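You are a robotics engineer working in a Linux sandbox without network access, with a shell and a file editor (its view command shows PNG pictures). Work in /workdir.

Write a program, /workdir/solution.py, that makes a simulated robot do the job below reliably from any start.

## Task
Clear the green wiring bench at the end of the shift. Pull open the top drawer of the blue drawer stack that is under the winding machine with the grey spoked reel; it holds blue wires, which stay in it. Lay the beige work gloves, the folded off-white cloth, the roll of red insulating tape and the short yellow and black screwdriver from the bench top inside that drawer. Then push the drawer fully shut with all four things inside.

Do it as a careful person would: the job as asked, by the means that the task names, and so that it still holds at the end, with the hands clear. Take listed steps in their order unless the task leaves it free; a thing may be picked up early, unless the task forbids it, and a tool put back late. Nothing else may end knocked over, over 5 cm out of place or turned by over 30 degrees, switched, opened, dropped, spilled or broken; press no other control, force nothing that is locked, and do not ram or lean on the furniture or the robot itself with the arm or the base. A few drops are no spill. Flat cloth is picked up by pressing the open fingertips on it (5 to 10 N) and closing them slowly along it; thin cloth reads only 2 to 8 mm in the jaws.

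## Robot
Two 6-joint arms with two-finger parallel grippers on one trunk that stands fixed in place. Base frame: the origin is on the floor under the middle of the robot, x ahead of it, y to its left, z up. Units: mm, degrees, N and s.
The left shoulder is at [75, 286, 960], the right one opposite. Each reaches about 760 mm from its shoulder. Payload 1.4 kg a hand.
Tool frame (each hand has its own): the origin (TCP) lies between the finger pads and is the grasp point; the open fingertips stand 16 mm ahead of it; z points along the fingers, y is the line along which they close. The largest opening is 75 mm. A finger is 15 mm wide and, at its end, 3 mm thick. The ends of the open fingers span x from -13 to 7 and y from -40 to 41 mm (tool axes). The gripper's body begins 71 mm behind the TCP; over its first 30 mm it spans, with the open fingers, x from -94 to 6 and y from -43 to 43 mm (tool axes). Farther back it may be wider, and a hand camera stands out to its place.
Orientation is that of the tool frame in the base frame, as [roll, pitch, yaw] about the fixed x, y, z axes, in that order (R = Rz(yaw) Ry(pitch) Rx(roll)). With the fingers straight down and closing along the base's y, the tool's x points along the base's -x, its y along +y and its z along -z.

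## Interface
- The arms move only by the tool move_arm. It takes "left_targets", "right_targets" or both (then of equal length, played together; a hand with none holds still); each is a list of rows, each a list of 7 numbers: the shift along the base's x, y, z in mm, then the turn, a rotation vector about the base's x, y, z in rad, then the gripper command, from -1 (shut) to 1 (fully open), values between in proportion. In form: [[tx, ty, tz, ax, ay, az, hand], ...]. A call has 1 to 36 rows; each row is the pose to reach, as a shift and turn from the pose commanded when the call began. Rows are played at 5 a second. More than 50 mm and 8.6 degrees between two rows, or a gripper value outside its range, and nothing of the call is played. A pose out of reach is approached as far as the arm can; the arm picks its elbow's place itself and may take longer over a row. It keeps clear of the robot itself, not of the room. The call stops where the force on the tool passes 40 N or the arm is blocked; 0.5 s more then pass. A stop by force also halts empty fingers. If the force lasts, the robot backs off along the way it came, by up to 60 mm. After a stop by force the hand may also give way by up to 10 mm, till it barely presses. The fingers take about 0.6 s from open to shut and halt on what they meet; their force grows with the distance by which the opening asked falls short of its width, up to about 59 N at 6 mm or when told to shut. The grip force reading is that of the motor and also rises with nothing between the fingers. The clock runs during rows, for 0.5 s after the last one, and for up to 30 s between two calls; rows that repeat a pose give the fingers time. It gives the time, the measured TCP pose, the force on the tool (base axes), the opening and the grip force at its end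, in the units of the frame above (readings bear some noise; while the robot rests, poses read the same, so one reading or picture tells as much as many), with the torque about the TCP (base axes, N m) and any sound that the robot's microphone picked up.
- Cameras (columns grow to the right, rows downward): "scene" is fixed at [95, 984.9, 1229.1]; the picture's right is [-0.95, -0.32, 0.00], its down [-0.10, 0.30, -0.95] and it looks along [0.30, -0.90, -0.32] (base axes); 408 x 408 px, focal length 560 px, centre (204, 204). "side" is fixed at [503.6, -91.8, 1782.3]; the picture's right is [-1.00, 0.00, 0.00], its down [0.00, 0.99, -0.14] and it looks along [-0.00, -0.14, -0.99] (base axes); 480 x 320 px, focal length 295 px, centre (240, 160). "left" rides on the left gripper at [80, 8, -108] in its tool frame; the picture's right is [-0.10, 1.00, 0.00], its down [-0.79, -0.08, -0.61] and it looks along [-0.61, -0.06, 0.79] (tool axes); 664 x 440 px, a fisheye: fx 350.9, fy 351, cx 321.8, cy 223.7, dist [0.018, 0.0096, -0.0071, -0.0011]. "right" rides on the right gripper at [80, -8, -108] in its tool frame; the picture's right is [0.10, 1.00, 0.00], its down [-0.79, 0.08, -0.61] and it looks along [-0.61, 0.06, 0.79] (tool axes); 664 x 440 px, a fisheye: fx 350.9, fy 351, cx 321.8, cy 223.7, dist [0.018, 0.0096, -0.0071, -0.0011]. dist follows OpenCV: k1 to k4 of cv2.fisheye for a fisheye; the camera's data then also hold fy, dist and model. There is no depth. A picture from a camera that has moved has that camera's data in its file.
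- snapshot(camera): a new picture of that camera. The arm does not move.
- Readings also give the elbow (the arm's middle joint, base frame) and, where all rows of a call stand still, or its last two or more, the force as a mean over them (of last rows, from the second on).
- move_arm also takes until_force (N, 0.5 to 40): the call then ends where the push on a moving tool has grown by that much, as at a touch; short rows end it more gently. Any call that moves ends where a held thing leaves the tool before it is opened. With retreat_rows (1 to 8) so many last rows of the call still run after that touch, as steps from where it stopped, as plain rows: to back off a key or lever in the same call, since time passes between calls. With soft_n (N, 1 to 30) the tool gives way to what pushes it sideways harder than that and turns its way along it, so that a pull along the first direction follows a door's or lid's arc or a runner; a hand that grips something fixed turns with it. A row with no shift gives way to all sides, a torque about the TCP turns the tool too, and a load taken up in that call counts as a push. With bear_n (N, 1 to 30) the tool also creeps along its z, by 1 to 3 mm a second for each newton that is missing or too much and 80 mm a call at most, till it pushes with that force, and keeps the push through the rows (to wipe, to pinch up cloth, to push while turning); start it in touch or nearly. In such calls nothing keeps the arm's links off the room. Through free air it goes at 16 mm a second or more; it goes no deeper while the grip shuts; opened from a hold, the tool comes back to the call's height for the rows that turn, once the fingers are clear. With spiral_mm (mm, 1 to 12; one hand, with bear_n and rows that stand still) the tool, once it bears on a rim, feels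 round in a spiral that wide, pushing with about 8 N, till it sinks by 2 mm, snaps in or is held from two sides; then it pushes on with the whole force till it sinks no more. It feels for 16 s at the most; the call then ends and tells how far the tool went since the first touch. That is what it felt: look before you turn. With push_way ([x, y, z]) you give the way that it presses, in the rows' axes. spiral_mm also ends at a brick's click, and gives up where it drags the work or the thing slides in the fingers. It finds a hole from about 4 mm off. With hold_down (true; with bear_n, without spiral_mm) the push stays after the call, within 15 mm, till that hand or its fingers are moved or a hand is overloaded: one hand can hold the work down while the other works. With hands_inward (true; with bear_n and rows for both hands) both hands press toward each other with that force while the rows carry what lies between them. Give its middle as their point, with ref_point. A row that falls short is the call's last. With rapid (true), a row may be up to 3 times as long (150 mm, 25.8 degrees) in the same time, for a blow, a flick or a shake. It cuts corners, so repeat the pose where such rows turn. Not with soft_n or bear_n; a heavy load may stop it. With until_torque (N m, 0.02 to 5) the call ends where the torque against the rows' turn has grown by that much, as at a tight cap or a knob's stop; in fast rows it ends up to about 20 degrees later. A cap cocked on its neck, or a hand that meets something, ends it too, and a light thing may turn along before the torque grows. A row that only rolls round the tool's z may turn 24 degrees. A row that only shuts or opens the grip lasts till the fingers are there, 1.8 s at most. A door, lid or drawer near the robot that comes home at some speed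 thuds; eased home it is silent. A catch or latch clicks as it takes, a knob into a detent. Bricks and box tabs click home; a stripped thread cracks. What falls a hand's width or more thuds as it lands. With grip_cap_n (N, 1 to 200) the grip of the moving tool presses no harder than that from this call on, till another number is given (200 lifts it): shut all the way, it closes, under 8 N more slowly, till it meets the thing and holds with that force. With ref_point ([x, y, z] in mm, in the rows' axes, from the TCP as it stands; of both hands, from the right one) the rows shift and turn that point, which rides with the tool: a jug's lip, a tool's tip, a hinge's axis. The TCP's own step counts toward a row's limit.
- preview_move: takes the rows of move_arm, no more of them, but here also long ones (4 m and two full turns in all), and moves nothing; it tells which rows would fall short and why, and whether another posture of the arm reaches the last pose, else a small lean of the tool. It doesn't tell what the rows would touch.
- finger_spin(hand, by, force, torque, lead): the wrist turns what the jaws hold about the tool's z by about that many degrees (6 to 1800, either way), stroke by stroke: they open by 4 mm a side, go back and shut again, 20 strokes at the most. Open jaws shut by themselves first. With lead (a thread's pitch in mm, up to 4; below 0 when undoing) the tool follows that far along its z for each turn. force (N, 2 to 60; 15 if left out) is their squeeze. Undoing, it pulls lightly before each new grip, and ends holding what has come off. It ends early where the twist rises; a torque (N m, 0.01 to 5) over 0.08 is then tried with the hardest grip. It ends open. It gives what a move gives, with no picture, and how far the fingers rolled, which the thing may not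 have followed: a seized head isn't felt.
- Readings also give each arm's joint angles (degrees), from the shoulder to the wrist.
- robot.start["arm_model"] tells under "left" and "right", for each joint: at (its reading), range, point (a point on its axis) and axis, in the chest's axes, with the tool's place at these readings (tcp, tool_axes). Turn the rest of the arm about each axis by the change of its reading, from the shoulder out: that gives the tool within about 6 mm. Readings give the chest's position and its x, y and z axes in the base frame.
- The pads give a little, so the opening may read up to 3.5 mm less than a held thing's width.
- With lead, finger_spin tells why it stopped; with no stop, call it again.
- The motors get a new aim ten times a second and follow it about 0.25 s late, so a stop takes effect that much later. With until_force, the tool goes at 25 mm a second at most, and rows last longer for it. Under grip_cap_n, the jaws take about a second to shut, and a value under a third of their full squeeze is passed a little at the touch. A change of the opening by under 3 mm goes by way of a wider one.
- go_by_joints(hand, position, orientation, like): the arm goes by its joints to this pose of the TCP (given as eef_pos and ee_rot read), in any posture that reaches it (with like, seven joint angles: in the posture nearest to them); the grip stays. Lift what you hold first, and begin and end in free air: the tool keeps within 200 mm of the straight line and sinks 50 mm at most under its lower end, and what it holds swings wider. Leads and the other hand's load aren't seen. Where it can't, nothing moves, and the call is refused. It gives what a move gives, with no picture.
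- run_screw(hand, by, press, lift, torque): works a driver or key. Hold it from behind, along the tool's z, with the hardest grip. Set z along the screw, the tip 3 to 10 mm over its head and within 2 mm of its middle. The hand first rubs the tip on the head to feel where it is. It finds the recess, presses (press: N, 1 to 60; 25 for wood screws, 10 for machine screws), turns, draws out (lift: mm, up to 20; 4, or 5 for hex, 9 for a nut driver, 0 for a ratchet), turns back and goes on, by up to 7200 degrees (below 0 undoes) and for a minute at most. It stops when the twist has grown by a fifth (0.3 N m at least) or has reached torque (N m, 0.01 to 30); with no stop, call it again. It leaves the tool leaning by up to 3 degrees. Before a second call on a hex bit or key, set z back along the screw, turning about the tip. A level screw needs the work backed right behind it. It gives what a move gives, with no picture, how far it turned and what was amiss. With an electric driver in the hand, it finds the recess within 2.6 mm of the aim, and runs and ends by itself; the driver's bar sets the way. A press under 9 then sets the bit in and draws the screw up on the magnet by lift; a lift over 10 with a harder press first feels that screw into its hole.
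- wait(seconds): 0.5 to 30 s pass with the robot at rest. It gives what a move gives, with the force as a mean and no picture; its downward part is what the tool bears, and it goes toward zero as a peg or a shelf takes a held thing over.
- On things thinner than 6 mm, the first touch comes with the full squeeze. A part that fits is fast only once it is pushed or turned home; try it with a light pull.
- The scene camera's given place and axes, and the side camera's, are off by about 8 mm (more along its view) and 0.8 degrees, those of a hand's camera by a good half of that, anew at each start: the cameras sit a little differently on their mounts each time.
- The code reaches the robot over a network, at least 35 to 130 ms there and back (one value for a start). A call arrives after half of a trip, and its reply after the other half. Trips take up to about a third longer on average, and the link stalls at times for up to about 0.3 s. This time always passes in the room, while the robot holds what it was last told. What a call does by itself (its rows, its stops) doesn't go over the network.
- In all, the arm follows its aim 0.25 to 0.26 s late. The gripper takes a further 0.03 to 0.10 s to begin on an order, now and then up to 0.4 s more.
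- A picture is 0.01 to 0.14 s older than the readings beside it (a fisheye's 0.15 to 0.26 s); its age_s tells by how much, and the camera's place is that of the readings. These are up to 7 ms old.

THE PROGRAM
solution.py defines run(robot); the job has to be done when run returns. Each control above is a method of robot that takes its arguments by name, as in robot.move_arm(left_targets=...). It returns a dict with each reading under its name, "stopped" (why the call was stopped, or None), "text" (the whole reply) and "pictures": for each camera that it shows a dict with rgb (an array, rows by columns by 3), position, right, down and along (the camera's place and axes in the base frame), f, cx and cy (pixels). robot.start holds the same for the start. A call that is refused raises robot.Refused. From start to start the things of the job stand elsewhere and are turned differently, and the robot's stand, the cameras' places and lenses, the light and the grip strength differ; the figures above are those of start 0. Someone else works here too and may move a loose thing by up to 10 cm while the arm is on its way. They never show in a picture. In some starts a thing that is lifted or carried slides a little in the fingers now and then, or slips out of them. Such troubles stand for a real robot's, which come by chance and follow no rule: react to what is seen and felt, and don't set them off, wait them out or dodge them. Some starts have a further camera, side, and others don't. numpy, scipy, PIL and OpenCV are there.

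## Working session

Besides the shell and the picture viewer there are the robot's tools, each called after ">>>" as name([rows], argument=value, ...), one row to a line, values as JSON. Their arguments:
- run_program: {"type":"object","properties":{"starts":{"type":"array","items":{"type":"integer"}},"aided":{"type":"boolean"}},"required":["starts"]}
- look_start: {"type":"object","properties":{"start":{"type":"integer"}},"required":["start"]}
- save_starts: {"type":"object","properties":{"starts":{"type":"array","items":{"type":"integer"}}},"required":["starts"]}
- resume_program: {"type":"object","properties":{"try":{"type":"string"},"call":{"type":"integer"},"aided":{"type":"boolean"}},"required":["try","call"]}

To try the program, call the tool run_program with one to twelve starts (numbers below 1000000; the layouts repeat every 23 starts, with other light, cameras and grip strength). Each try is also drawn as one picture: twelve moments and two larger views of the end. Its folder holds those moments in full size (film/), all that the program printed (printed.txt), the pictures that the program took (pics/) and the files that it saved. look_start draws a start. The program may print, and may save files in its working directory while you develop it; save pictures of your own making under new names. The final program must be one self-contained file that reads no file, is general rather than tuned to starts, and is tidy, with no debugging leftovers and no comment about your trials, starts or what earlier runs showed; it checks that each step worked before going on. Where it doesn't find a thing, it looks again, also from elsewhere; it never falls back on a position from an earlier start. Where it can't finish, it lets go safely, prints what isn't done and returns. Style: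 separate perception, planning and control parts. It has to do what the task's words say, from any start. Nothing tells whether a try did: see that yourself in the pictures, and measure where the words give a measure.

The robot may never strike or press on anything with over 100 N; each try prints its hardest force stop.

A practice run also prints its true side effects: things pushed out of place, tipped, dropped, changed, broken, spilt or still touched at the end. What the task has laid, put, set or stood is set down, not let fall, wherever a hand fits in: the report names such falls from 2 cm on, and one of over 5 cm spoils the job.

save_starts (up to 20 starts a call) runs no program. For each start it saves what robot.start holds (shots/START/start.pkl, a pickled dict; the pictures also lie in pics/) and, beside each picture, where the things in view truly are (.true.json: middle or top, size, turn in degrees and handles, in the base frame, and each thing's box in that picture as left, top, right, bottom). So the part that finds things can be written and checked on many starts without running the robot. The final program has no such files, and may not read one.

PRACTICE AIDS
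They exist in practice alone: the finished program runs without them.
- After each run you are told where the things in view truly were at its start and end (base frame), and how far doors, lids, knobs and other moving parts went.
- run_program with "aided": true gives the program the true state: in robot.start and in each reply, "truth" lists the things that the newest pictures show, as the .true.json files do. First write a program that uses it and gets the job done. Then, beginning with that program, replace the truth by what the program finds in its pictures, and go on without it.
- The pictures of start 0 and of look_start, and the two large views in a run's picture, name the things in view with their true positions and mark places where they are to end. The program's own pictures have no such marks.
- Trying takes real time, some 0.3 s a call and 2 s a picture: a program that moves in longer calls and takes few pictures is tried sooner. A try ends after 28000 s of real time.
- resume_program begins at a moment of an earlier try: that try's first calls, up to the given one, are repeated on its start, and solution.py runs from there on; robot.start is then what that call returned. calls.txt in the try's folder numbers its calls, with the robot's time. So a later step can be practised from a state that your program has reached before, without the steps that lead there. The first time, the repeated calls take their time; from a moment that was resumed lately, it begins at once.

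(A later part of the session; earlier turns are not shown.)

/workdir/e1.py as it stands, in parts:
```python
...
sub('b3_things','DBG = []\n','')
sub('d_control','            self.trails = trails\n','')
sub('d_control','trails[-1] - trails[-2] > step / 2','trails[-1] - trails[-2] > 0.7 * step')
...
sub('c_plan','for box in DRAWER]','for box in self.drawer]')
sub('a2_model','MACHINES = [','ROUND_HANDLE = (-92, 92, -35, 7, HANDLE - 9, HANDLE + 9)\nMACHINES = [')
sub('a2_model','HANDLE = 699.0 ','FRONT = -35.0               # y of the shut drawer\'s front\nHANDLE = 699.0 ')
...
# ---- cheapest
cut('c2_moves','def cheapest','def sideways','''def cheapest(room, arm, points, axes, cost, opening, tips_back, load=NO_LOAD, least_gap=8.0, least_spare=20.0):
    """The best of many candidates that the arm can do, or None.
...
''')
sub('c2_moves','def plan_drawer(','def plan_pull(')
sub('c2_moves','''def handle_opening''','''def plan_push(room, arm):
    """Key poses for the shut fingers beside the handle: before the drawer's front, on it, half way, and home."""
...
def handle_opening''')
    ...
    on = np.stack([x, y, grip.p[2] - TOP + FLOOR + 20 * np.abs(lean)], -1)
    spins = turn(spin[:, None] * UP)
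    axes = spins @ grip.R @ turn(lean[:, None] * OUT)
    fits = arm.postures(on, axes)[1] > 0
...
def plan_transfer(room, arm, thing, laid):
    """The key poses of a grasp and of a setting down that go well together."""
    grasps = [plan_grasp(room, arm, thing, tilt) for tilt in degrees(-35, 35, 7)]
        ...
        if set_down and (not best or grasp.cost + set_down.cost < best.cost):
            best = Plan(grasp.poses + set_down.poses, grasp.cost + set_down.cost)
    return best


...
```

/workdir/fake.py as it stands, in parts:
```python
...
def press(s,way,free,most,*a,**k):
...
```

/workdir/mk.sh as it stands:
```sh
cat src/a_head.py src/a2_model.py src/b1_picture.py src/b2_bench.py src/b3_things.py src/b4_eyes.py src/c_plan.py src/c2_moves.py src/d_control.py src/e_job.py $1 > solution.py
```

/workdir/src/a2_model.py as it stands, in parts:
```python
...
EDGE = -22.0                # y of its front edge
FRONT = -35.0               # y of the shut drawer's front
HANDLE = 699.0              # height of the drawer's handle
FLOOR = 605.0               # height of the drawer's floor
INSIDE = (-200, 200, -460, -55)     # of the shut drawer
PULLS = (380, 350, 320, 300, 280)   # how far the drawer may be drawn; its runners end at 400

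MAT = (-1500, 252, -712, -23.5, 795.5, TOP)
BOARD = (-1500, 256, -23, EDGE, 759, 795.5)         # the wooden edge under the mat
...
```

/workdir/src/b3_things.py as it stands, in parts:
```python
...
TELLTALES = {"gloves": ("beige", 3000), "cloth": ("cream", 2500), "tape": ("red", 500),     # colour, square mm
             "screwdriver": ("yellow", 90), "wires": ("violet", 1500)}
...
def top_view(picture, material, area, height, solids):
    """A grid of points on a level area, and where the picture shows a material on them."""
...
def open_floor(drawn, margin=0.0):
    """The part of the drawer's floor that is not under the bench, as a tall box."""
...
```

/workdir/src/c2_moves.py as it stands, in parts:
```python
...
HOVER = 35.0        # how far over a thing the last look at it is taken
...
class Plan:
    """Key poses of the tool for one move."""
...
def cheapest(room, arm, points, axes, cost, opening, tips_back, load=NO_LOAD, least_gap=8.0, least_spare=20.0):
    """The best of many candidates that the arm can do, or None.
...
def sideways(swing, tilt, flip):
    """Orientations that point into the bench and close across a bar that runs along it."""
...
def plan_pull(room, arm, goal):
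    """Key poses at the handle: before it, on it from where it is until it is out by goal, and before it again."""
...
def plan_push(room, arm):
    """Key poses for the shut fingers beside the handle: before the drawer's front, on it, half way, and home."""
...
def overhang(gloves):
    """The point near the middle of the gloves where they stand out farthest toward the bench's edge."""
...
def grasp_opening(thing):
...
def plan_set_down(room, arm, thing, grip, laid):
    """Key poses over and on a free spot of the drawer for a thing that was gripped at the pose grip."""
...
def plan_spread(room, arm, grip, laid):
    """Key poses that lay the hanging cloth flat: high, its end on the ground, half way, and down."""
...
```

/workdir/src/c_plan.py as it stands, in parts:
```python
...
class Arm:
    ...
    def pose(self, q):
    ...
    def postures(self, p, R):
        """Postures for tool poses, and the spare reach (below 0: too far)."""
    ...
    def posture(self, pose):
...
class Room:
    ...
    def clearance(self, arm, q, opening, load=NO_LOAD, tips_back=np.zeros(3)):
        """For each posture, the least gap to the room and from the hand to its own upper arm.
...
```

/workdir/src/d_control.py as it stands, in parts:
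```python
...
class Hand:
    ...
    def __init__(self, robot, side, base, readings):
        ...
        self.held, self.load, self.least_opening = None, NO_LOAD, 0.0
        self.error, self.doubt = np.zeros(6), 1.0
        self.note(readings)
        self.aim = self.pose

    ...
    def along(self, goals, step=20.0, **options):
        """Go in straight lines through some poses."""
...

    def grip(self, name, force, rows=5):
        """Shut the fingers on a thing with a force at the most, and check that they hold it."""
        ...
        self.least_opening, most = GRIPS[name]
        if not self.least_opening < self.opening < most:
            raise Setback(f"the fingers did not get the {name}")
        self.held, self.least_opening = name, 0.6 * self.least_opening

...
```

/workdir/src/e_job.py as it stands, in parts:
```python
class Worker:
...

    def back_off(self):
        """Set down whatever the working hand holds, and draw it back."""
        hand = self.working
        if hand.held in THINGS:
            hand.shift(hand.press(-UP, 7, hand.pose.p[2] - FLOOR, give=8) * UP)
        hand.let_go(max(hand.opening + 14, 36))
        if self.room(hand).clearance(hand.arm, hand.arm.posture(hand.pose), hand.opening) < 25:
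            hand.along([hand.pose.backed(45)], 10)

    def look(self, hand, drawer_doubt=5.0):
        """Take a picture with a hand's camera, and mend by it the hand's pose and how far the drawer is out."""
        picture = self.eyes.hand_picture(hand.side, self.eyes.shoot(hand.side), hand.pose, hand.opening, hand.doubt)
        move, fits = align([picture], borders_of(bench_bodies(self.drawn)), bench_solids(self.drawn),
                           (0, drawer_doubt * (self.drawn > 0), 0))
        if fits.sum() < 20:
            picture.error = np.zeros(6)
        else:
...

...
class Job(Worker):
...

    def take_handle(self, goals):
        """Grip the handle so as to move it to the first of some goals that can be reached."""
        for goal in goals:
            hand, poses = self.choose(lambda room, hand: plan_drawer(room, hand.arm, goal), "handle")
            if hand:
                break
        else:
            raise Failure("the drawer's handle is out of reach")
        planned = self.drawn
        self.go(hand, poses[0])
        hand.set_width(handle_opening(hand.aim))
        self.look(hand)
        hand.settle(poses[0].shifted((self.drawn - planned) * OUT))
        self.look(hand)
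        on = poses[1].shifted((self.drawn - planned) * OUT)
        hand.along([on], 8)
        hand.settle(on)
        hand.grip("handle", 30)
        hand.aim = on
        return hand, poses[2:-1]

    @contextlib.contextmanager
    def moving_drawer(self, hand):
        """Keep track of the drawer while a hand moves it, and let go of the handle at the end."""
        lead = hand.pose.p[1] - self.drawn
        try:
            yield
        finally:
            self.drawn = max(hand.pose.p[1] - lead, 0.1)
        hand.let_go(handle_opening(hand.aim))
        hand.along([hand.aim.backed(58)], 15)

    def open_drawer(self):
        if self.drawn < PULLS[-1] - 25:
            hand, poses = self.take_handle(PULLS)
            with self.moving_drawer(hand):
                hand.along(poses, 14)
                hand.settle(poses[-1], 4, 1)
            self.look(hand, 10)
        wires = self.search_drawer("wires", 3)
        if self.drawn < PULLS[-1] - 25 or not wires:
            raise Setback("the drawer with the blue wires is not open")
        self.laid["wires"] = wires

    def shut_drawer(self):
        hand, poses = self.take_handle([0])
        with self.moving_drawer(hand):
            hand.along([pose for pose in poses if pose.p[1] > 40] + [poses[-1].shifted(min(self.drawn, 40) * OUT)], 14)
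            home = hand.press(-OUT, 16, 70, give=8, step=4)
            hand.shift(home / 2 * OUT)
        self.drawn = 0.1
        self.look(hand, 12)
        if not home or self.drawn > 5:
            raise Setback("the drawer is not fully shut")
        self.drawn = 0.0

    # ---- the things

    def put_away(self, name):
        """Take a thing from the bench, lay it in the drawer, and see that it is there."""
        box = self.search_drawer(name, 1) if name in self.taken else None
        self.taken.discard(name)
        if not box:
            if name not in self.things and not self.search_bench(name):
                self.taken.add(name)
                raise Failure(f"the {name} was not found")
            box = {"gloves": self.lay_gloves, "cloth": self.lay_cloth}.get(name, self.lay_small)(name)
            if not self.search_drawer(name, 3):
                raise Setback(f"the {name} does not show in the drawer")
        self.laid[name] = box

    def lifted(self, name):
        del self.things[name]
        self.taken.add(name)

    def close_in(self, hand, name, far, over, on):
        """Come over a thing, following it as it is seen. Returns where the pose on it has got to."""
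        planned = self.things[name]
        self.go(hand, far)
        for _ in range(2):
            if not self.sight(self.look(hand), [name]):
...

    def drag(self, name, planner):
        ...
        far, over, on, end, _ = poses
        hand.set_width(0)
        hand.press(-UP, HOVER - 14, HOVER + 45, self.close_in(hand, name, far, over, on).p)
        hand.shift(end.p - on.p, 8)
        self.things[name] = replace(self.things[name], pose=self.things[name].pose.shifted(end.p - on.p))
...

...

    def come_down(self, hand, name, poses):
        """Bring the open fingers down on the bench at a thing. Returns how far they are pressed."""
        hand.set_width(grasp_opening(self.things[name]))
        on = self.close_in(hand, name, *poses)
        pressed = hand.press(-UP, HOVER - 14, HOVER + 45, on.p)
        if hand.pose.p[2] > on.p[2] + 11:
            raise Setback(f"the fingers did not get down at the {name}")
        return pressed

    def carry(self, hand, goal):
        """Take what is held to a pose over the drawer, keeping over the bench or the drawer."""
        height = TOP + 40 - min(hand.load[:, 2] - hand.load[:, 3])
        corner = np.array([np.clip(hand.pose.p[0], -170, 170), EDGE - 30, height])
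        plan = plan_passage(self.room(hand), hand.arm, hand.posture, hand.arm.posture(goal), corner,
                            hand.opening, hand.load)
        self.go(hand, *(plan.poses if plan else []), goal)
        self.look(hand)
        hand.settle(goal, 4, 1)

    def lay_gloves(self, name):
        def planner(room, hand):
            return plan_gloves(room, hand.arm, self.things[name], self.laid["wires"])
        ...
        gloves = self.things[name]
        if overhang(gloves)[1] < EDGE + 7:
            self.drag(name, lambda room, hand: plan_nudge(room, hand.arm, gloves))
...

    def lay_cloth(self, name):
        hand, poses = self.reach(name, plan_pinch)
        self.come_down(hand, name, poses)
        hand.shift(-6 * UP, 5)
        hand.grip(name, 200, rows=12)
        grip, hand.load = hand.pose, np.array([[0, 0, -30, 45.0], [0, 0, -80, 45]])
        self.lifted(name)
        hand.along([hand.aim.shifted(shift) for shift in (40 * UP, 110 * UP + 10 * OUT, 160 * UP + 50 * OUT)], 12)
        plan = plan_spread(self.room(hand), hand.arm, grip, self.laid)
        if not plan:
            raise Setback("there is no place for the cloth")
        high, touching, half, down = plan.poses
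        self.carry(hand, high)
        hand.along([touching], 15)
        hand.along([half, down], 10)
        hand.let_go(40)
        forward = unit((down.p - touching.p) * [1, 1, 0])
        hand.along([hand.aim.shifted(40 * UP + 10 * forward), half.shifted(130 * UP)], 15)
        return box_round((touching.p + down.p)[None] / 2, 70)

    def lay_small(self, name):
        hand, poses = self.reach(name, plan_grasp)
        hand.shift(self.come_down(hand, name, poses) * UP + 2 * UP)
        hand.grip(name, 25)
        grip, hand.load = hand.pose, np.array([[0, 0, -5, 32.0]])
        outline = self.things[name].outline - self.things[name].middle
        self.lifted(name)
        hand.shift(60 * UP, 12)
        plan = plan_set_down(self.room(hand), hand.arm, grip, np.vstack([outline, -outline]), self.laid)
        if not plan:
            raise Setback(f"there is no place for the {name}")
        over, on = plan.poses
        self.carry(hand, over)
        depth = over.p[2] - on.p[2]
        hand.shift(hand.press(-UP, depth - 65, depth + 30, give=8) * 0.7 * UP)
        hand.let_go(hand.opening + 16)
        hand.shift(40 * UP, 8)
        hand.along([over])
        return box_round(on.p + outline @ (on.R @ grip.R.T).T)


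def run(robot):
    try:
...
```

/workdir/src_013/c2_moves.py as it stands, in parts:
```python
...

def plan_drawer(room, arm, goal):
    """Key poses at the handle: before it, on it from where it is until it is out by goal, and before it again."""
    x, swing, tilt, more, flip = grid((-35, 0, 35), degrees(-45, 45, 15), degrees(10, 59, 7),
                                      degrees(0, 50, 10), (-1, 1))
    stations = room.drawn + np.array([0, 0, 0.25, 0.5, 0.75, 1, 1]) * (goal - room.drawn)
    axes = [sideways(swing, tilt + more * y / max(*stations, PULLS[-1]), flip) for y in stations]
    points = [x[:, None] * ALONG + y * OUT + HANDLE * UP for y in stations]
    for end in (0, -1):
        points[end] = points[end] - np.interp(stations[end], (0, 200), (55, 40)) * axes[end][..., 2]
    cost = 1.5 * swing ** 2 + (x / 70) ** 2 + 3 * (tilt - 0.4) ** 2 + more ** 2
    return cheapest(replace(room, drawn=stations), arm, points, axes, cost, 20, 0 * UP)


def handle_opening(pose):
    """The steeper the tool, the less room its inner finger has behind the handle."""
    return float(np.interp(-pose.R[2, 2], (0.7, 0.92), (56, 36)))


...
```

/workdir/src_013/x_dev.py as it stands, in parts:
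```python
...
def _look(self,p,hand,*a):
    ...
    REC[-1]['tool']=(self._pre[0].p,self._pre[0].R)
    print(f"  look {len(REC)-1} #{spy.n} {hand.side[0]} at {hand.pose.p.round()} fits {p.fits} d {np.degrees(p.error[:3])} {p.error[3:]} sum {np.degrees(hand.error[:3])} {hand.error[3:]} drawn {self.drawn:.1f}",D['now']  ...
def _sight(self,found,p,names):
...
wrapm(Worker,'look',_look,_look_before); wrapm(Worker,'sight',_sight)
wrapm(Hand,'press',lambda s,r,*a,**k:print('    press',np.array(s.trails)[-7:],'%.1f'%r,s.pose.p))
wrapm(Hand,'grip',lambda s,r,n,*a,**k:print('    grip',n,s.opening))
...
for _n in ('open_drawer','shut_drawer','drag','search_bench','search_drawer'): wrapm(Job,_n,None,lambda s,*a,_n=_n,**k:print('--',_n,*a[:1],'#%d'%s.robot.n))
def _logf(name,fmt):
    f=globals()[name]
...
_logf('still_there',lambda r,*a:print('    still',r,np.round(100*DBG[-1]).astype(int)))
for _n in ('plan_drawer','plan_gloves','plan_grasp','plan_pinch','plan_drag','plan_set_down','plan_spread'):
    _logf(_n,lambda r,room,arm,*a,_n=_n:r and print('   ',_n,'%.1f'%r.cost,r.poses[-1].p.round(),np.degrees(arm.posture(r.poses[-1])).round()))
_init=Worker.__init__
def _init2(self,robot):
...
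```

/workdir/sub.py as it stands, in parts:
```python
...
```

```bash
cd /workdir && cat > e2.py <<'EOF'
from sub import *
sub('c2_moves','spins = turn(spin[:, None] * UP)\n    axes = spins @ grip.R','spins = turn((spin[:, None] - bearing(grip.R[:, 1])) * UP)\n    axes = spins @ grip.R')
sub('c2_moves','"""The key poses of a grasp and of a setting down that go well together."""','"""The grasp that is best together with the setting down that can follow it."""')
sub('c2_moves','Plan(grasp.poses + set_down.poses, grasp.cost','Plan(grasp.poses, grasp.cost')
cut('e_job','    def back_off','    def look(','''    def back_off(self):
        """Set down whatever the working hand holds, on the bench or in the drawer, and draw the hand back."""
        hand = self.working
        if hand.held in THINGS:
            x, y, z = hand.pose.p
            if y > EDGE - 30:
                middle = box_middle(open_floor(self.drawn))
                hand.along([Pose(np.array([np.clip(x, -120, 120), level, z]), hand.aim.R) for level in (y, middle[1])])
            with contextlib.suppress(Setback):
                hand.shift(hand.press(-UP, 7, z - FLOOR, give=8) * UP)
        hand.let_go(max(hand.opening + 14, 36))
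        if self.room(hand).clearance(hand.arm, hand.arm.posture(hand.pose), hand.opening) < 60:
            back = [hand.pose.backed(distance) for distance in (50, 25)]
            hand.along([pose for pose in back if hand.arm.postures(pose.p, pose.R)[1] > 5][:1], 10)

''')
cut('e_job','    def take_handle','    # ---- the things','''    def open_drawer(self):
        if self.drawn < PULLS[-1] - 25:
            self.pull_drawer()
        wires = self.search_drawer("wires", 3)
        if self.drawn < PULLS[-1] - 25 or not wires:
            raise Setback("the drawer with the blue wires is not open")
        self.laid["wires"] = wires

    def pull_drawer(self):
        """Grip the handle and draw the drawer as far out as an arm can."""
        for goal in PULLS:
            hand, poses = self.choose(lambda room, hand: plan_pull(room, hand.arm, goal), "handle")
            if hand:
                break
        else:
            raise Failure("the drawer's handle is out of reach")
        before, on, *pulling, _ = poses
        self.go(hand, before)
        hand.set_width(handle_opening(before))
        self.look(hand)
        hand.settle(before)
        self.look(hand)
        hand.along([on], 8)
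        hand.settle(on)
        hand.grip("handle", 30)
        lead = hand.pose.p[1] - self.drawn
        try:
            hand.along(pulling, 14)
            hand.settle(pulling[-1], 4, 1)
        finally:
            self.drawn = max(hand.pose.p[1] - lead, AJAR)
        hand.let_go(handle_opening(hand.aim))
        hand.along([hand.aim.backed(58)], 15)
        self.look(hand, 10)

    def shut_drawer(self):
        """Push the drawer's front with the shut fingers until it stands, and see that it is home."""
        hand, poses = self.choose(lambda room, hand: plan_push(room, hand.arm))
        if not hand:
            raise Failure("the drawer's front is out of reach")
        before, on, half, home = poses
        self.go(hand, before)
        hand.shut()
        self.look(hand)
        hand.settle(before, 4, 1)
        try:
            if self.drawn > 80:
                hand.along([on.shifted(-15 * OUT)], 7)
                hand.along([half, home.shifted(30 * OUT)], 14)
            stands = hand.press(-OUT, 10, hand.aim.p[1] - home.p[1] + 45, give=7.5, step=3.5)
        finally:
            self.drawn = np.clip(hand.pose.out(TIP)[1] - FRONT, AJAR, self.drawn)
        hand.along([hand.aim.shifted(25 * OUT), home.shifted(20 * OUT).backed(70)], 12)
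        self.look(hand, 12)
        if not stands or self.drawn > 5:
            self.drawn = max(self.drawn, AJAR)
            raise Setback("the drawer is not fully shut")
        self.drawn = 0.0

''')
sub('a2_model','MAT = (','AJAR = 0.1                  # stands for a drawer that may or may not be shut\n\nMAT = (')
sub('a2_model','its runners end at 400\n\n','its runners end at 400\n')
sub('d_control','''    def grip(self''','''    def shut(self):
        """Shut the empty fingers."""
        self.set_width(0, 3)
        if self.opening > 4:
            raise Setback("the fingers did not shut")

    def grip(self''')
sub('d_control','''        if not self.least_opening < self.opening < most:
''','''        if not self.least_opening < self.opening < most:
            self.missed.add(name)
''')
sub('d_control','''        self.error, self.doubt = np.zeros(6), 1.0
''','''        self.missed = set()     # what it has failed to grip
        self.error, self.doubt = np.zeros(6), 1.0
''')
sub('e_job','''    def close_in(self, hand, name, far, over, on):
        """Come over a thing, following it as it is seen. Returns where the pose on it has got to."""
        planned = self.things[name]
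        self.go(hand, far)
''','''    def close_in(self, hand, name, width, far, over, on):
        """Come over a thing, following it as it is seen. Returns where the pose on it has got to."""
        planned = self.things[name]
        self.go(hand, far)
        hand.set_width(width, 3)
''')
sub('e_job','''        hand.set_width(0)
        hand.press(-UP, HOVER - 14, HOVER + 45, self.close_in(hand, name, far, over, on).p)
''','''        hand.press(-UP, HOVER - 14, HOVER + 45, self.close_in(hand, name, 0, far, over, on).p)
''')
cut('d_control','    def shut(self)','    def grip(self','')
sub('e_job','hand.shut()','hand.set_width(0, 3)')
cut('e_job','    def come_down','    def carry','''    def come_down(self, hand, name, poses):
        """Bring the open fingers down on the bench at a thing. Returns their pose and how far they are pressed."""
        on = self.close_in(hand, name, grasp_opening(self.things[name]), *poses)
        pressed = hand.press(-UP, HOVER - 14, HOVER + 45, on.p)
        if hand.pose.p[2] > on.p[2] + 11:
            raise Setback(f"the fingers did not get down at the {name}")
        return on, pressed

    def deliver(self, hand, step, *arguments):
        """Do a step with what is held; after a setback that leaves it in the fingers, lift it and try again."""
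        for _ in range(3):
            try:
                return step(hand, *arguments)
            except Setback as setback:
                if not hand.held:
                    raise
                print(setback)
                hand.shift(max(TOP + 60 - hand.pose.p[2], 20) * UP, 10)
        return step(hand, *arguments)

''')
sub('e_job','if overhang(gloves)[1] < EDGE + 7:','if overhang(gloves)[1] < EDGE + (12 if any(name in hand.missed for hand in self.hands) else 0):')
cut('e_job','    def lay_cloth','def run(robot)','''    def lay_cloth(self, name):
        hand, poses = self.reach(name, plan_pinch)
        grip, _ = self.come_down(hand, name, poses)
        hand.shift(-6 * UP, 5)
        hand.grip(name, 200, rows=12)
        hand.load = np.array([[0, 0, -30, 45.0], [0, 0, -80, 45]])
        self.lifted(name)
        hand.along([hand.aim.shifted(shift) for shift in (40 * UP, 110 * UP + 10 * OUT, 160 * UP + 50 * OUT)], 12)
        return self.deliver(hand, self.spread, grip)

    def spread(self, hand, grip):
        """Lay the hanging cloth flat in the drawer. Returns a box round it."""
        plan = plan_spread(self.room(hand), hand.arm, grip, self.laid)
        if not plan:
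            raise Setback("there is no place for the cloth")
        high, touching, half, down = plan.poses
        self.carry(hand, high)
        hand.along([touching], 15)
        hand.along([half, down], 10)
        hand.let_go(40)
        forward = unit((down.p - touching.p) * [1, 1, 0])
        hand.along([hand.aim.shifted(40 * UP + 10 * forward), half.shifted(130 * UP)], 15)
        return box_round((touching.p + down.p)[None] / 2, 70)

    def lay_small(self, name):
        hand, poses = self.reach(name, lambda room, arm, thing: plan_transfer(room, arm, thing, self.laid))
        grip, pressed = self.come_down(hand, name, poses)
        hand.shift((pressed + 2) * UP)
        hand.grip(name, 25)
        hand.load = np.array([[0, 0, -5, 32.0]])
        thing = self.lifted(name)
        hand.shift(60 * UP, 12)
        return self.deliver(hand, self.set_down, thing, grip, dict(self.laid))

    def set_down(self, hand, thing, grip, shunned):
        """Set a small thing down in the drawer, away from what is shunned. Returns a box round it."""
        plan = plan_set_down(self.room(hand), hand.arm, thing, grip, shunned)
        if not plan:
            raise Setback(f"there is no place for the {hand.held}")
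        over, on = plan.poses
        box = box_round(on.p + (thing.outline - thing.middle) @ (on.R @ grip.R.T).T)
        self.carry(hand, over)
        shunned[hand.held] = box
        depth = over.p[2] - on.p[2]
        pressed = hand.press(-UP, depth - 65, depth + 30, give=8)
        if hand.pose.p[2] > on.p[2] + 55:
            raise Setback(f"the {hand.held} did not get down into the drawer")
        hand.shift(0.7 * pressed * UP)
        hand.let_go(hand.opening + 16)
        hand.shift(40 * UP, 8)
        hand.along([over])
        return box


''')
sub('e_job','''        del self.things[name]
        self.taken.add(name)
''','''        self.taken.add(name)
        return self.things.pop(name)
''')
# ---- dev logging
sub('x_dev',"fits {p.fits} d","fits {FITS[0]} d")
sub('x_dev',"wrapm(Hand,'press',lambda s,r,*a,**k:print('    press',np.array(s.trails)[-7:],'%.1f'%r,s.pose.p))","wrapm(Hand,'press',lambda s,r,*a,**k:print('    press','%.1f'%r,s.pose.p,'aim',s.aim.p))")
cut('x_dev','def _logf','_init=Worker','''FITS=[0]
def _logf(name,fmt):
    f=globals()[name]
    def g(*a,**k):
        r=f(*a,**k); fmt(r,*a); return r
    globals()[name]=g
_logf('align',lambda r,*a:FITS.__setitem__(0,r[1]))
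def _area(p,n,d):
    return top_view(p,TELLTALES[n][0],np.add(open_floor(d,12)[:4],(0,0,-50,0)),FLOOR+12,bench_solids(d))[1].sum()*16
_logf('find_in_drawer',lambda r,p,n,d:print('    in drawer',n,p and _area(p,n,d),r and np.round(r[:4])))
_logf('still_there',lambda r,*a:print('    still',r))
DEPTH=[0]
def _plan(name):
    f=globals()[name]
    def g(room,arm,*a,**k):
        DEPTH[0]+=1; r=f(room,arm,*a,**k); DEPTH[0]-=1
        if r and not DEPTH[0]: print('   ',name,'%.1f'%r.cost,'s%.0f'%min(arm.postures(P.p,P.R)[1] for P in r.poses),r.poses[-1].p.round(),np.degrees(arm.posture(r.poses[-1])).round())
        return r
    globals()[name]=g
for _n in ('plan_pull','plan_push','plan_gloves','plan_transfer','plan_pinch','plan_drag','plan_set_down','plan_spread'): _plan(_n)
''')
EOF
python e2.py && python fake.py "[]" && (python fake.py "range(0,12)" "{}" x > /tmp/fa.txt & python fake.py "range(12,23)" "{}" x > /tmp/fb.txt; wait; cat /tmp/fa.txt /tmp/fb.txt | sed -f f.sed | sed 's/ \[[^|]*//g; s/| in dr [a-z]* None//g' | cut -c1-420)
```

```text
0 20s pull 0.4 s53 | gl 1.1 s91 | gl 1.1 s91 | pinch 1.8 s68 | spread 2.5 s49| drag 3.8 s36 | now at| transfer 3.9 s49 | sd 3.6 s42| transfer 6.3 s209 | sd 6.2 s37| the dr's front is out of reach | Not done: the dr is not shut | clock 182
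1 19s pull 0.7 s45 | pull 4.2 s64 | gl 0.9 s52 | gl 0.9 s52 | pinch 2.2 s45 | spread 2.0 s55| drag 5.6 s31 | now at| transfer 2.0 s43 | sd 1.6 s73| transfer 3.3 s216 | sd 3.0 s72| the dr's front is out of reach | Not done: the dr is not shut | clock 196
2 42s pull 4.8 s205 | pull 5.9 s54 | gl 2.8 s63 | gl 2.8 s63 | the cloth is out of reach | transfer 3.7 s74 | sd 3.4 s110| transfer 9.0 s36 | sd 6.8 s33| drag 9.4 s29 | now at| pinch 5.2 s27 | spread 7.3 s43| the dr's front is out of reach | Not done: the dr is not shut | clock 191
3 37s pull 4.7 s75 | gl 4.3 s100 | gl 4.3 s100 | pinch 2.2 s90 | spread 1.6 s60| transfer 2.3 s48 | sd 2.0 s163| transfer 3.2 s210 | sd 2.9 s45| push 2.1 s70 | OK | clock 202
4 20s pull 1.0 s62 | gl 1.1 s77 | gl 1.1 s77 | pinch 1.8 s80 | spread 2.0 s54| transfer 2.1 s42 | sd 1.6 s70| transfer 5.5 s170 | sd 5.3 s62| push 5.0 s54 | OK | clock 197
5 22s pull 1.0 s62 | gl 1.1 s77 | gl 1.1 s77 | pinch 1.8 s81 | spread 2.0 s53| drag 2.8 s37 | now at| transfer 2.0 s43 | sd 1.6 s70| transfer 4.9 s160 | sd 4.2 s36| push 5.0 s54 | OK | clock 215
6 19s pull 0.6 s48 | pull 3.7 s48 | gl 1.0 s51 | gl 1.0 s51 | pinch 2.7 s36 | spread 2.8 s39| drag 16.0 s15 | now at| transfer 3.9 s44 | sd 3.5 s44| transfer 5.9 s171 | sd 5.5 s47| push 7.3 s62 | OK | clock 227
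7 20s pull 1.0 s62 | gl 1.1 s77 | gl 1.1 s77 | pinch 1.8 s81 | spread 2.0 s53| drag 2.1 s42 | now at| transfer 1.8 s49 | sd 1.6 s70| transfer 6.7 s228 | sd 5.1 s62| push 5.0 s54 | OK | clock 213
8 28s pull 4.2 s65 | gl 4.2 s56 | gl 4.2 s56 | pinch 2.3 s43 | spread 1.5 s121| transfer 2.1 s58 | sd 1.8 s211| transfer 2.6 s150 | sd 2.0 s152| push 6.4 s52 | OK | clock 211
9 19s pull 0.6 s49 | pull 3.7 s48 | gl 1.0 s51 | gl 1.0 s51 | pinch 2.7 s36 | spread 2.8 s39| drag 7.5 s28 | now at| transfer 4.0 s42 | sd 3.5 s44| transfer 6.1 s212 | sd 6.0 s56| push 7.3 s62 | OK | clock 227
10 23s pull 1.0 s62 | gl 1.1 s77 | gl 1.1 s77 | pinch 1.8 s81 | spread 2.0 s53| drag 1.8 s50 | now at| transfer 3.9 s26 | sd 1.5 s70| transfer 4.8 s214 | sd 4.7 s59| push 5.0 s54 | OK | clock 217
11 17s pull 0.6 s49 | pull 3.7 s48 | gl 1.0 s51 | gl 1.0 s51 | pinch 2.8 s47 | spread 2.8 s39| drag 6.8 s34 | now at| transfer 3.8 s51 | sd 3.5 s44| transfer 4.8 s192 | sd 4.5 s42| push 7.3 s62 | OK | clock 222
12 30s pull 0.2 s46 | gl 1.3 s67 | gl 1.3 s67 | pinch 1.9 s50 | spread 7.2 s25| drag 5.1 s38 | now at| drag 1.2 s47 | now at| transfer 9.1 s48 | sd 9.0 s23| transfer 9.9 s238 | sd 9.7 s24| the dr's front is out of reach | Not done: the dr is not shut | clock 198
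13 23s pull 1.0 s62 | gl 1.1 s77 | gl 1.1 s77 | pinch 1.8 s81 | spread 2.0 s54| drag 1.6 s39 | now at| transfer 1.8 s49 | sd 1.6 s70| transfer 4.9 s186 | sd 4.6 s53| push 5.0 s54 | OK | clock 222
14 22s pull 1.0 s62 | gl 1.1 s77 | gl 1.1 s77 | pinch 1.8 s80 | spread 2.0 s54| drag 2.5 s49 | now at| transfer 2.0 s44 | sd 1.6 s70| transfer 4.9 s236 | sd 4.6 s53| push 5.0 s54 | OK | clock 217
15 41s pull 4.8 s204 | pull 5.9 s54 | gl 2.8 s63 | gl 2.8 s63 | the cloth is out of reach | transfer 3.6 s48 | sd 3.3 s110| transfer 10.9 s29 | sd 6.4 s39| drag 9.4 s29 | now at| pinch 5.1 s28 | spread 6.9 s44| the dr's front is out of reach | Not done: the dr is not shut | clock 199
16 21s pull 1.0 s62 | gl 1.1 s76 | gl 1.1 s76 | pinch 1.8 s80 | spread 2.0 s53| drag 1.5 s43 | now at| transfer 1.8 s51 | sd 1.5 s70| transfer 5.5 s142 | sd 4.6 s53| push 5.0 s54 | OK | clock 212
17 22s pull 1.0 s62 | gl 1.1 s77 | gl 1.1 s77 | pinch 1.8 s81 | spread 2.0 s54| drag 2.3 s36 | now at| transfer 1.9 s45 | sd 1.6 s70| transfer 5.2 s225 | sd 5.1 s59| push 5.0 s54 | OK | clock 213
18 41s pull 4.8 s205 | pull 5.9 s55 | gl 2.8 s63 | gl 2.8 s63 | drag 9.5 s28 | now at| drag 1.3 s40 | now at| pinch 3.5 s45 | spread 5.1 s44| transfer 3.9 s51 | sd 3.6 s119| transfer 9.3 s50 | sd 9.2 s43| the dr's front is out of reach | Not done: the dr is not shut | clock 233
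19 21s pull 0.4 s53 | gl 1.1 s91 | gl 1.1 s91 | pinch 1.8 s68 | spread 2.5 s49| drag 5.7 s33 | now at| transfer 4.0 s44 | sd 3.6 s42| transfer 6.2 s179 | sd 5.7 s47| the dr's front is out of reach | Not done: the dr is not shut | clock 186
20 17s pull 2.1 s31 | pull 2.6 s85 | gl 2.0 s32 | gl 2.0 s32 | pinch 3.1 s46 | spread 1.6 s109| drag 3.3 s45 | now at| transfer 2.0 s44 | sd 1.5 s162| transfer 2.5 s109 | sd 1.8 s99| the dr's front is out of reach | Not done: the dr is not shut | clock 205
21 22s pull 1.0 s62 | gl 1.1 s77 | gl 1.1 s77 | pinch 1.8 s80 | spread 2.0 s54| drag 3.3 s48 | now at| transfer 2.1 s42 | sd 1.6 s70| transfer 4.2 s198 | sd 3.0 s77| push 5.0 s54 | OK | clock 211
22 19s pull 1.0 s62 | gl 1.1 s77 | gl 1.1 s77 | pinch 1.8 s81 | spread 2.0 s54| transfer 1.9 s45 | sd 1.6 s70| transfer 3.3 s245 | sd 3.0 s77| push 5.0 s54 | OK | clock 195
```

```bash
cd /workdir && cat > e3.py <<'EOF'
from sub import *
cut('c2_moves','def plan_pull','def handle_opening','''def plan_drawer(room, arm, goal):
    """Key poses at the handle: well clear of it, before it, on it from where it is until it is out by goal,
    and before it again. Pressing it home takes some more reach."""
    x, swing, tilt, more, flip, lift = grid((-35, 0, 35), degrees(-45, 45, 15), degrees(10, 59, 7),
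                                            degrees(0, 50, 10), (-1, 1), (60, 30, 0) if room.drawn > 100 else [0])
    stations = room.drawn + np.array([0, 0, 0, 0.5, 1, 1]) * (goal - room.drawn)
    axes = [sideways(swing, tilt + more * y / max(*stations, PULLS[-1]), flip) for y in stations]
    points = [x[:, None] * ALONG + y * OUT + HANDLE * UP for y in stations]
    for end in (0, 1, -1):
        points[end] = points[end] - np.interp(stations[end], (0, 200), (55, 40)) * axes[end][..., 2]
    points[0] = points[0] + lift[:, None] * UP
    cost = 1.5 * swing ** 2 + (x / 70) ** 2 + 3 * (tilt - 0.4) ** 2 + more ** 2 + (lift.max() - lift) / 20
    return cheapest(replace(room, drawn=stations), arm, points, axes, cost, 20, 0 * UP,
                    least_spare=20 if goal else 36)


''')
cut('e_job','    def open_drawer','    # ---- the things','''    def take_handle(self, goals):
        """Grip the handle so as to move it to the first of some goals that can be reached.

        Returns the hand and the poses half way and at that goal.
        """
        for goal in goals:
            hand, poses = self.choose(lambda room, hand: plan_drawer(room, hand.arm, goal), "handle")
            if hand:
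                break
        else:
            raise Failure("the drawer's handle is out of reach")
        planned = self.drawn
        clear, before, on, half, end, _ = poses
        self.go(hand, clear)
        hand.set_width(handle_opening(before))
        self.look(hand)
        hand.along([before.shifted((self.drawn - planned) * OUT)], 12)
        hand.settle(hand.aim, tries=1)
        self.look(hand)
        on = on.shifted((self.drawn - planned) * OUT)
        hand.along([on], 8)
        hand.settle(on)
        hand.grip("handle", 30)
        return hand, half, end

    @contextlib.contextmanager
    def moving_drawer(self, hand):
        """Keep track of the drawer while a hand moves it; then let go of the handle and look."""
        lead = hand.pose.p[1] - self.drawn
        try:
            yield
        finally:
            self.drawn = max(hand.pose.p[1] - lead, AJAR)
        hand.let_go(handle_opening(hand.aim))
        hand.along([hand.aim.backed(58)], 15)
        self.look(hand, 10)

    def open_drawer(self):
        if self.drawn < PULLS[-1] - 25:
            hand, half, end = self.take_handle(PULLS)
            with self.moving_drawer(hand):
                hand.along([half, end], 14)
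                hand.settle(end, 4, 1)
        wires = self.search_drawer("wires", 3)
        if self.drawn < PULLS[-1] - 25 or not wires:
            raise Setback("the drawer with the blue wires is not open")
        self.laid["wires"] = wires

    def shut_drawer(self):
        """Push the drawer in, ease it home until it stands, and see that it is shut."""
        hand, half, end = self.take_handle([0])
        with self.moving_drawer(hand):
            if self.drawn > 80:
                hand.along([half, end.shifted(30 * OUT)], 14)
            left = hand.aim.p[1] - end.p[1]
            pressed = hand.press(-OUT, min(left / 2, 10), left + 50, give=6.5, step=3)
            hand.shift(pressed / 2 * OUT)
        if not pressed or self.drawn > 4:
            self.drawn = max(self.drawn, AJAR)
            raise Setback("the drawer is not fully shut")
        self.drawn = 0.0

''')
sub('a2_model',"FRONT = -35.0               # y of the shut drawer's front\n","")
sub('x_dev',"'plan_pull','plan_push'","'plan_drawer'")
EOF
python e3.py && python fake.py "[]" && (python fake.py "[0,1,2,3,4,6,8]" "{}" x > /tmp/fa.txt & python fake.py "[12,18,20,15,19]" "{}" x > /tmp/fb.txt; wait; cat /tmp/fa.txt /tmp/fb.txt | sed -f f.sed | sed 's/ \[[^|]*//g; s/| in dr [a-z]* None//g' | cut -c1-420)
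```

```text
0 18s dr 0.4 s53 | gl 1.1 s91 | gl 1.1 s91 | pinch 1.8 s68 | spread 2.5 s49| drag 3.8 s36 | now at| transfer 3.9 s49 | sd 3.6 s42| transfer 6.3 s209 | sd 6.2 s37| dr 0.5 s65 | OK | clock 209
1 18s dr 0.7 s45 | dr 4.2 s64 | gl 0.9 s52 | gl 0.9 s52 | pinch 2.2 s45 | spread 2.0 s55| drag 5.6 s31 | now at| transfer 2.0 s43 | sd 1.6 s73| transfer 3.3 s216 | sd 3.0 s72| dr 1.3 s59 | dr 4.2 s64 | OK | clock 223
2 43s dr 4.8 s205 | dr 5.9 s54 | gl 2.8 s63 | gl 2.8 s63 | the cloth is out of reach | transfer 3.7 s74 | sd 3.4 s110| transfer 9.0 s36 | sd 6.8 s33| drag 9.4 s29 | now at| pinch 5.2 s27 | spread 7.3 s43| dr 4.8 s205 | dr 6.4 s54 | OK | clock 218
3 41s dr 4.7 s75 | gl 4.3 s100 | gl 4.3 s100 | pinch 2.2 s90 | spread 1.6 s60| transfer 2.3 s48 | sd 2.0 s163| transfer 3.2 s210 | sd 2.9 s45| dr 4.7 s75 | OK | clock 206
4 20s dr 1.0 s62 | gl 1.1 s77 | gl 1.1 s77 | pinch 1.8 s80 | spread 2.0 s54| transfer 2.1 s42 | sd 1.6 s70| transfer 5.5 s170 | sd 5.3 s62| dr 1.0 s62 | OK | clock 200
6 19s dr 0.6 s48 | dr 3.7 s48 | gl 1.0 s51 | gl 1.0 s51 | pinch 2.7 s36 | spread 2.8 s39| drag 16.0 s15 | now at| transfer 3.9 s44 | sd 3.5 s44| transfer 5.9 s171 | sd 5.5 s47| dr 1.5 s59 | dr 4.8 s48 | OK | clock 225
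8 31s dr 4.2 s65 | gl 4.2 s56 | gl 4.2 s56 | pinch 2.3 s43 | spread 1.5 s121| transfer 2.1 s58 | sd 1.8 s211| transfer 2.6 s150 | sd 2.0 s152| dr 4.2 s65 | OK | clock 218
12 27s dr 0.2 s46 | gl 1.3 s67 | gl 1.3 s67 | pinch 1.9 s50 | spread 7.2 s25| drag 5.1 s38 | now at| drag 1.2 s47 | now at| transfer 9.1 s48 | sd 9.0 s23| transfer 9.9 s238 | sd 9.7 s24| dr 0.4 s69 | OK | clock 224
18 44s dr 4.8 s205 | dr 5.9 s55 | gl 2.8 s63 | gl 2.8 s63 | drag 9.5 s28 | now at| drag 1.3 s40 | now at| pinch 3.5 s45 | spread 5.1 s44| transfer 3.9 s51 | sd 3.6 s119| transfer 9.3 s50 | sd 9.2 s43| dr 4.8 s205 | dr 6.4 s55 | OK | clock 260
20 19s dr 2.1 s31 | dr 2.6 s85 | gl 2.0 s32 | gl 2.0 s32 | pinch 3.1 s46 | spread 1.6 s109| drag 3.3 s45 | now at| transfer 2.0 s44 | sd 1.5 s162| transfer 2.5 s109 | sd 1.8 s99| dr 2.6 s85 | OK | clock 225
15 43s dr 4.8 s204 | dr 5.9 s54 | gl 2.8 s63 | gl 2.8 s63 | the cloth is out of reach | transfer 3.6 s48 | sd 3.3 s110| transfer 10.9 s29 | sd 6.4 s39| drag 9.4 s29 | now at| pinch 5.1 s28 | spread 6.9 s44| dr 4.8 s204 | dr 6.4 s54 | OK | clock 226
19 20s dr 0.4 s53 | gl 1.1 s91 | gl 1.1 s91 | pinch 1.8 s68 | spread 2.5 s49| drag 5.7 s33 | now at| transfer 4.0 s44 | sd 3.6 s42| transfer 6.2 s179 | sd 5.7 s47| dr 0.5 s65 | OK | clock 213
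```

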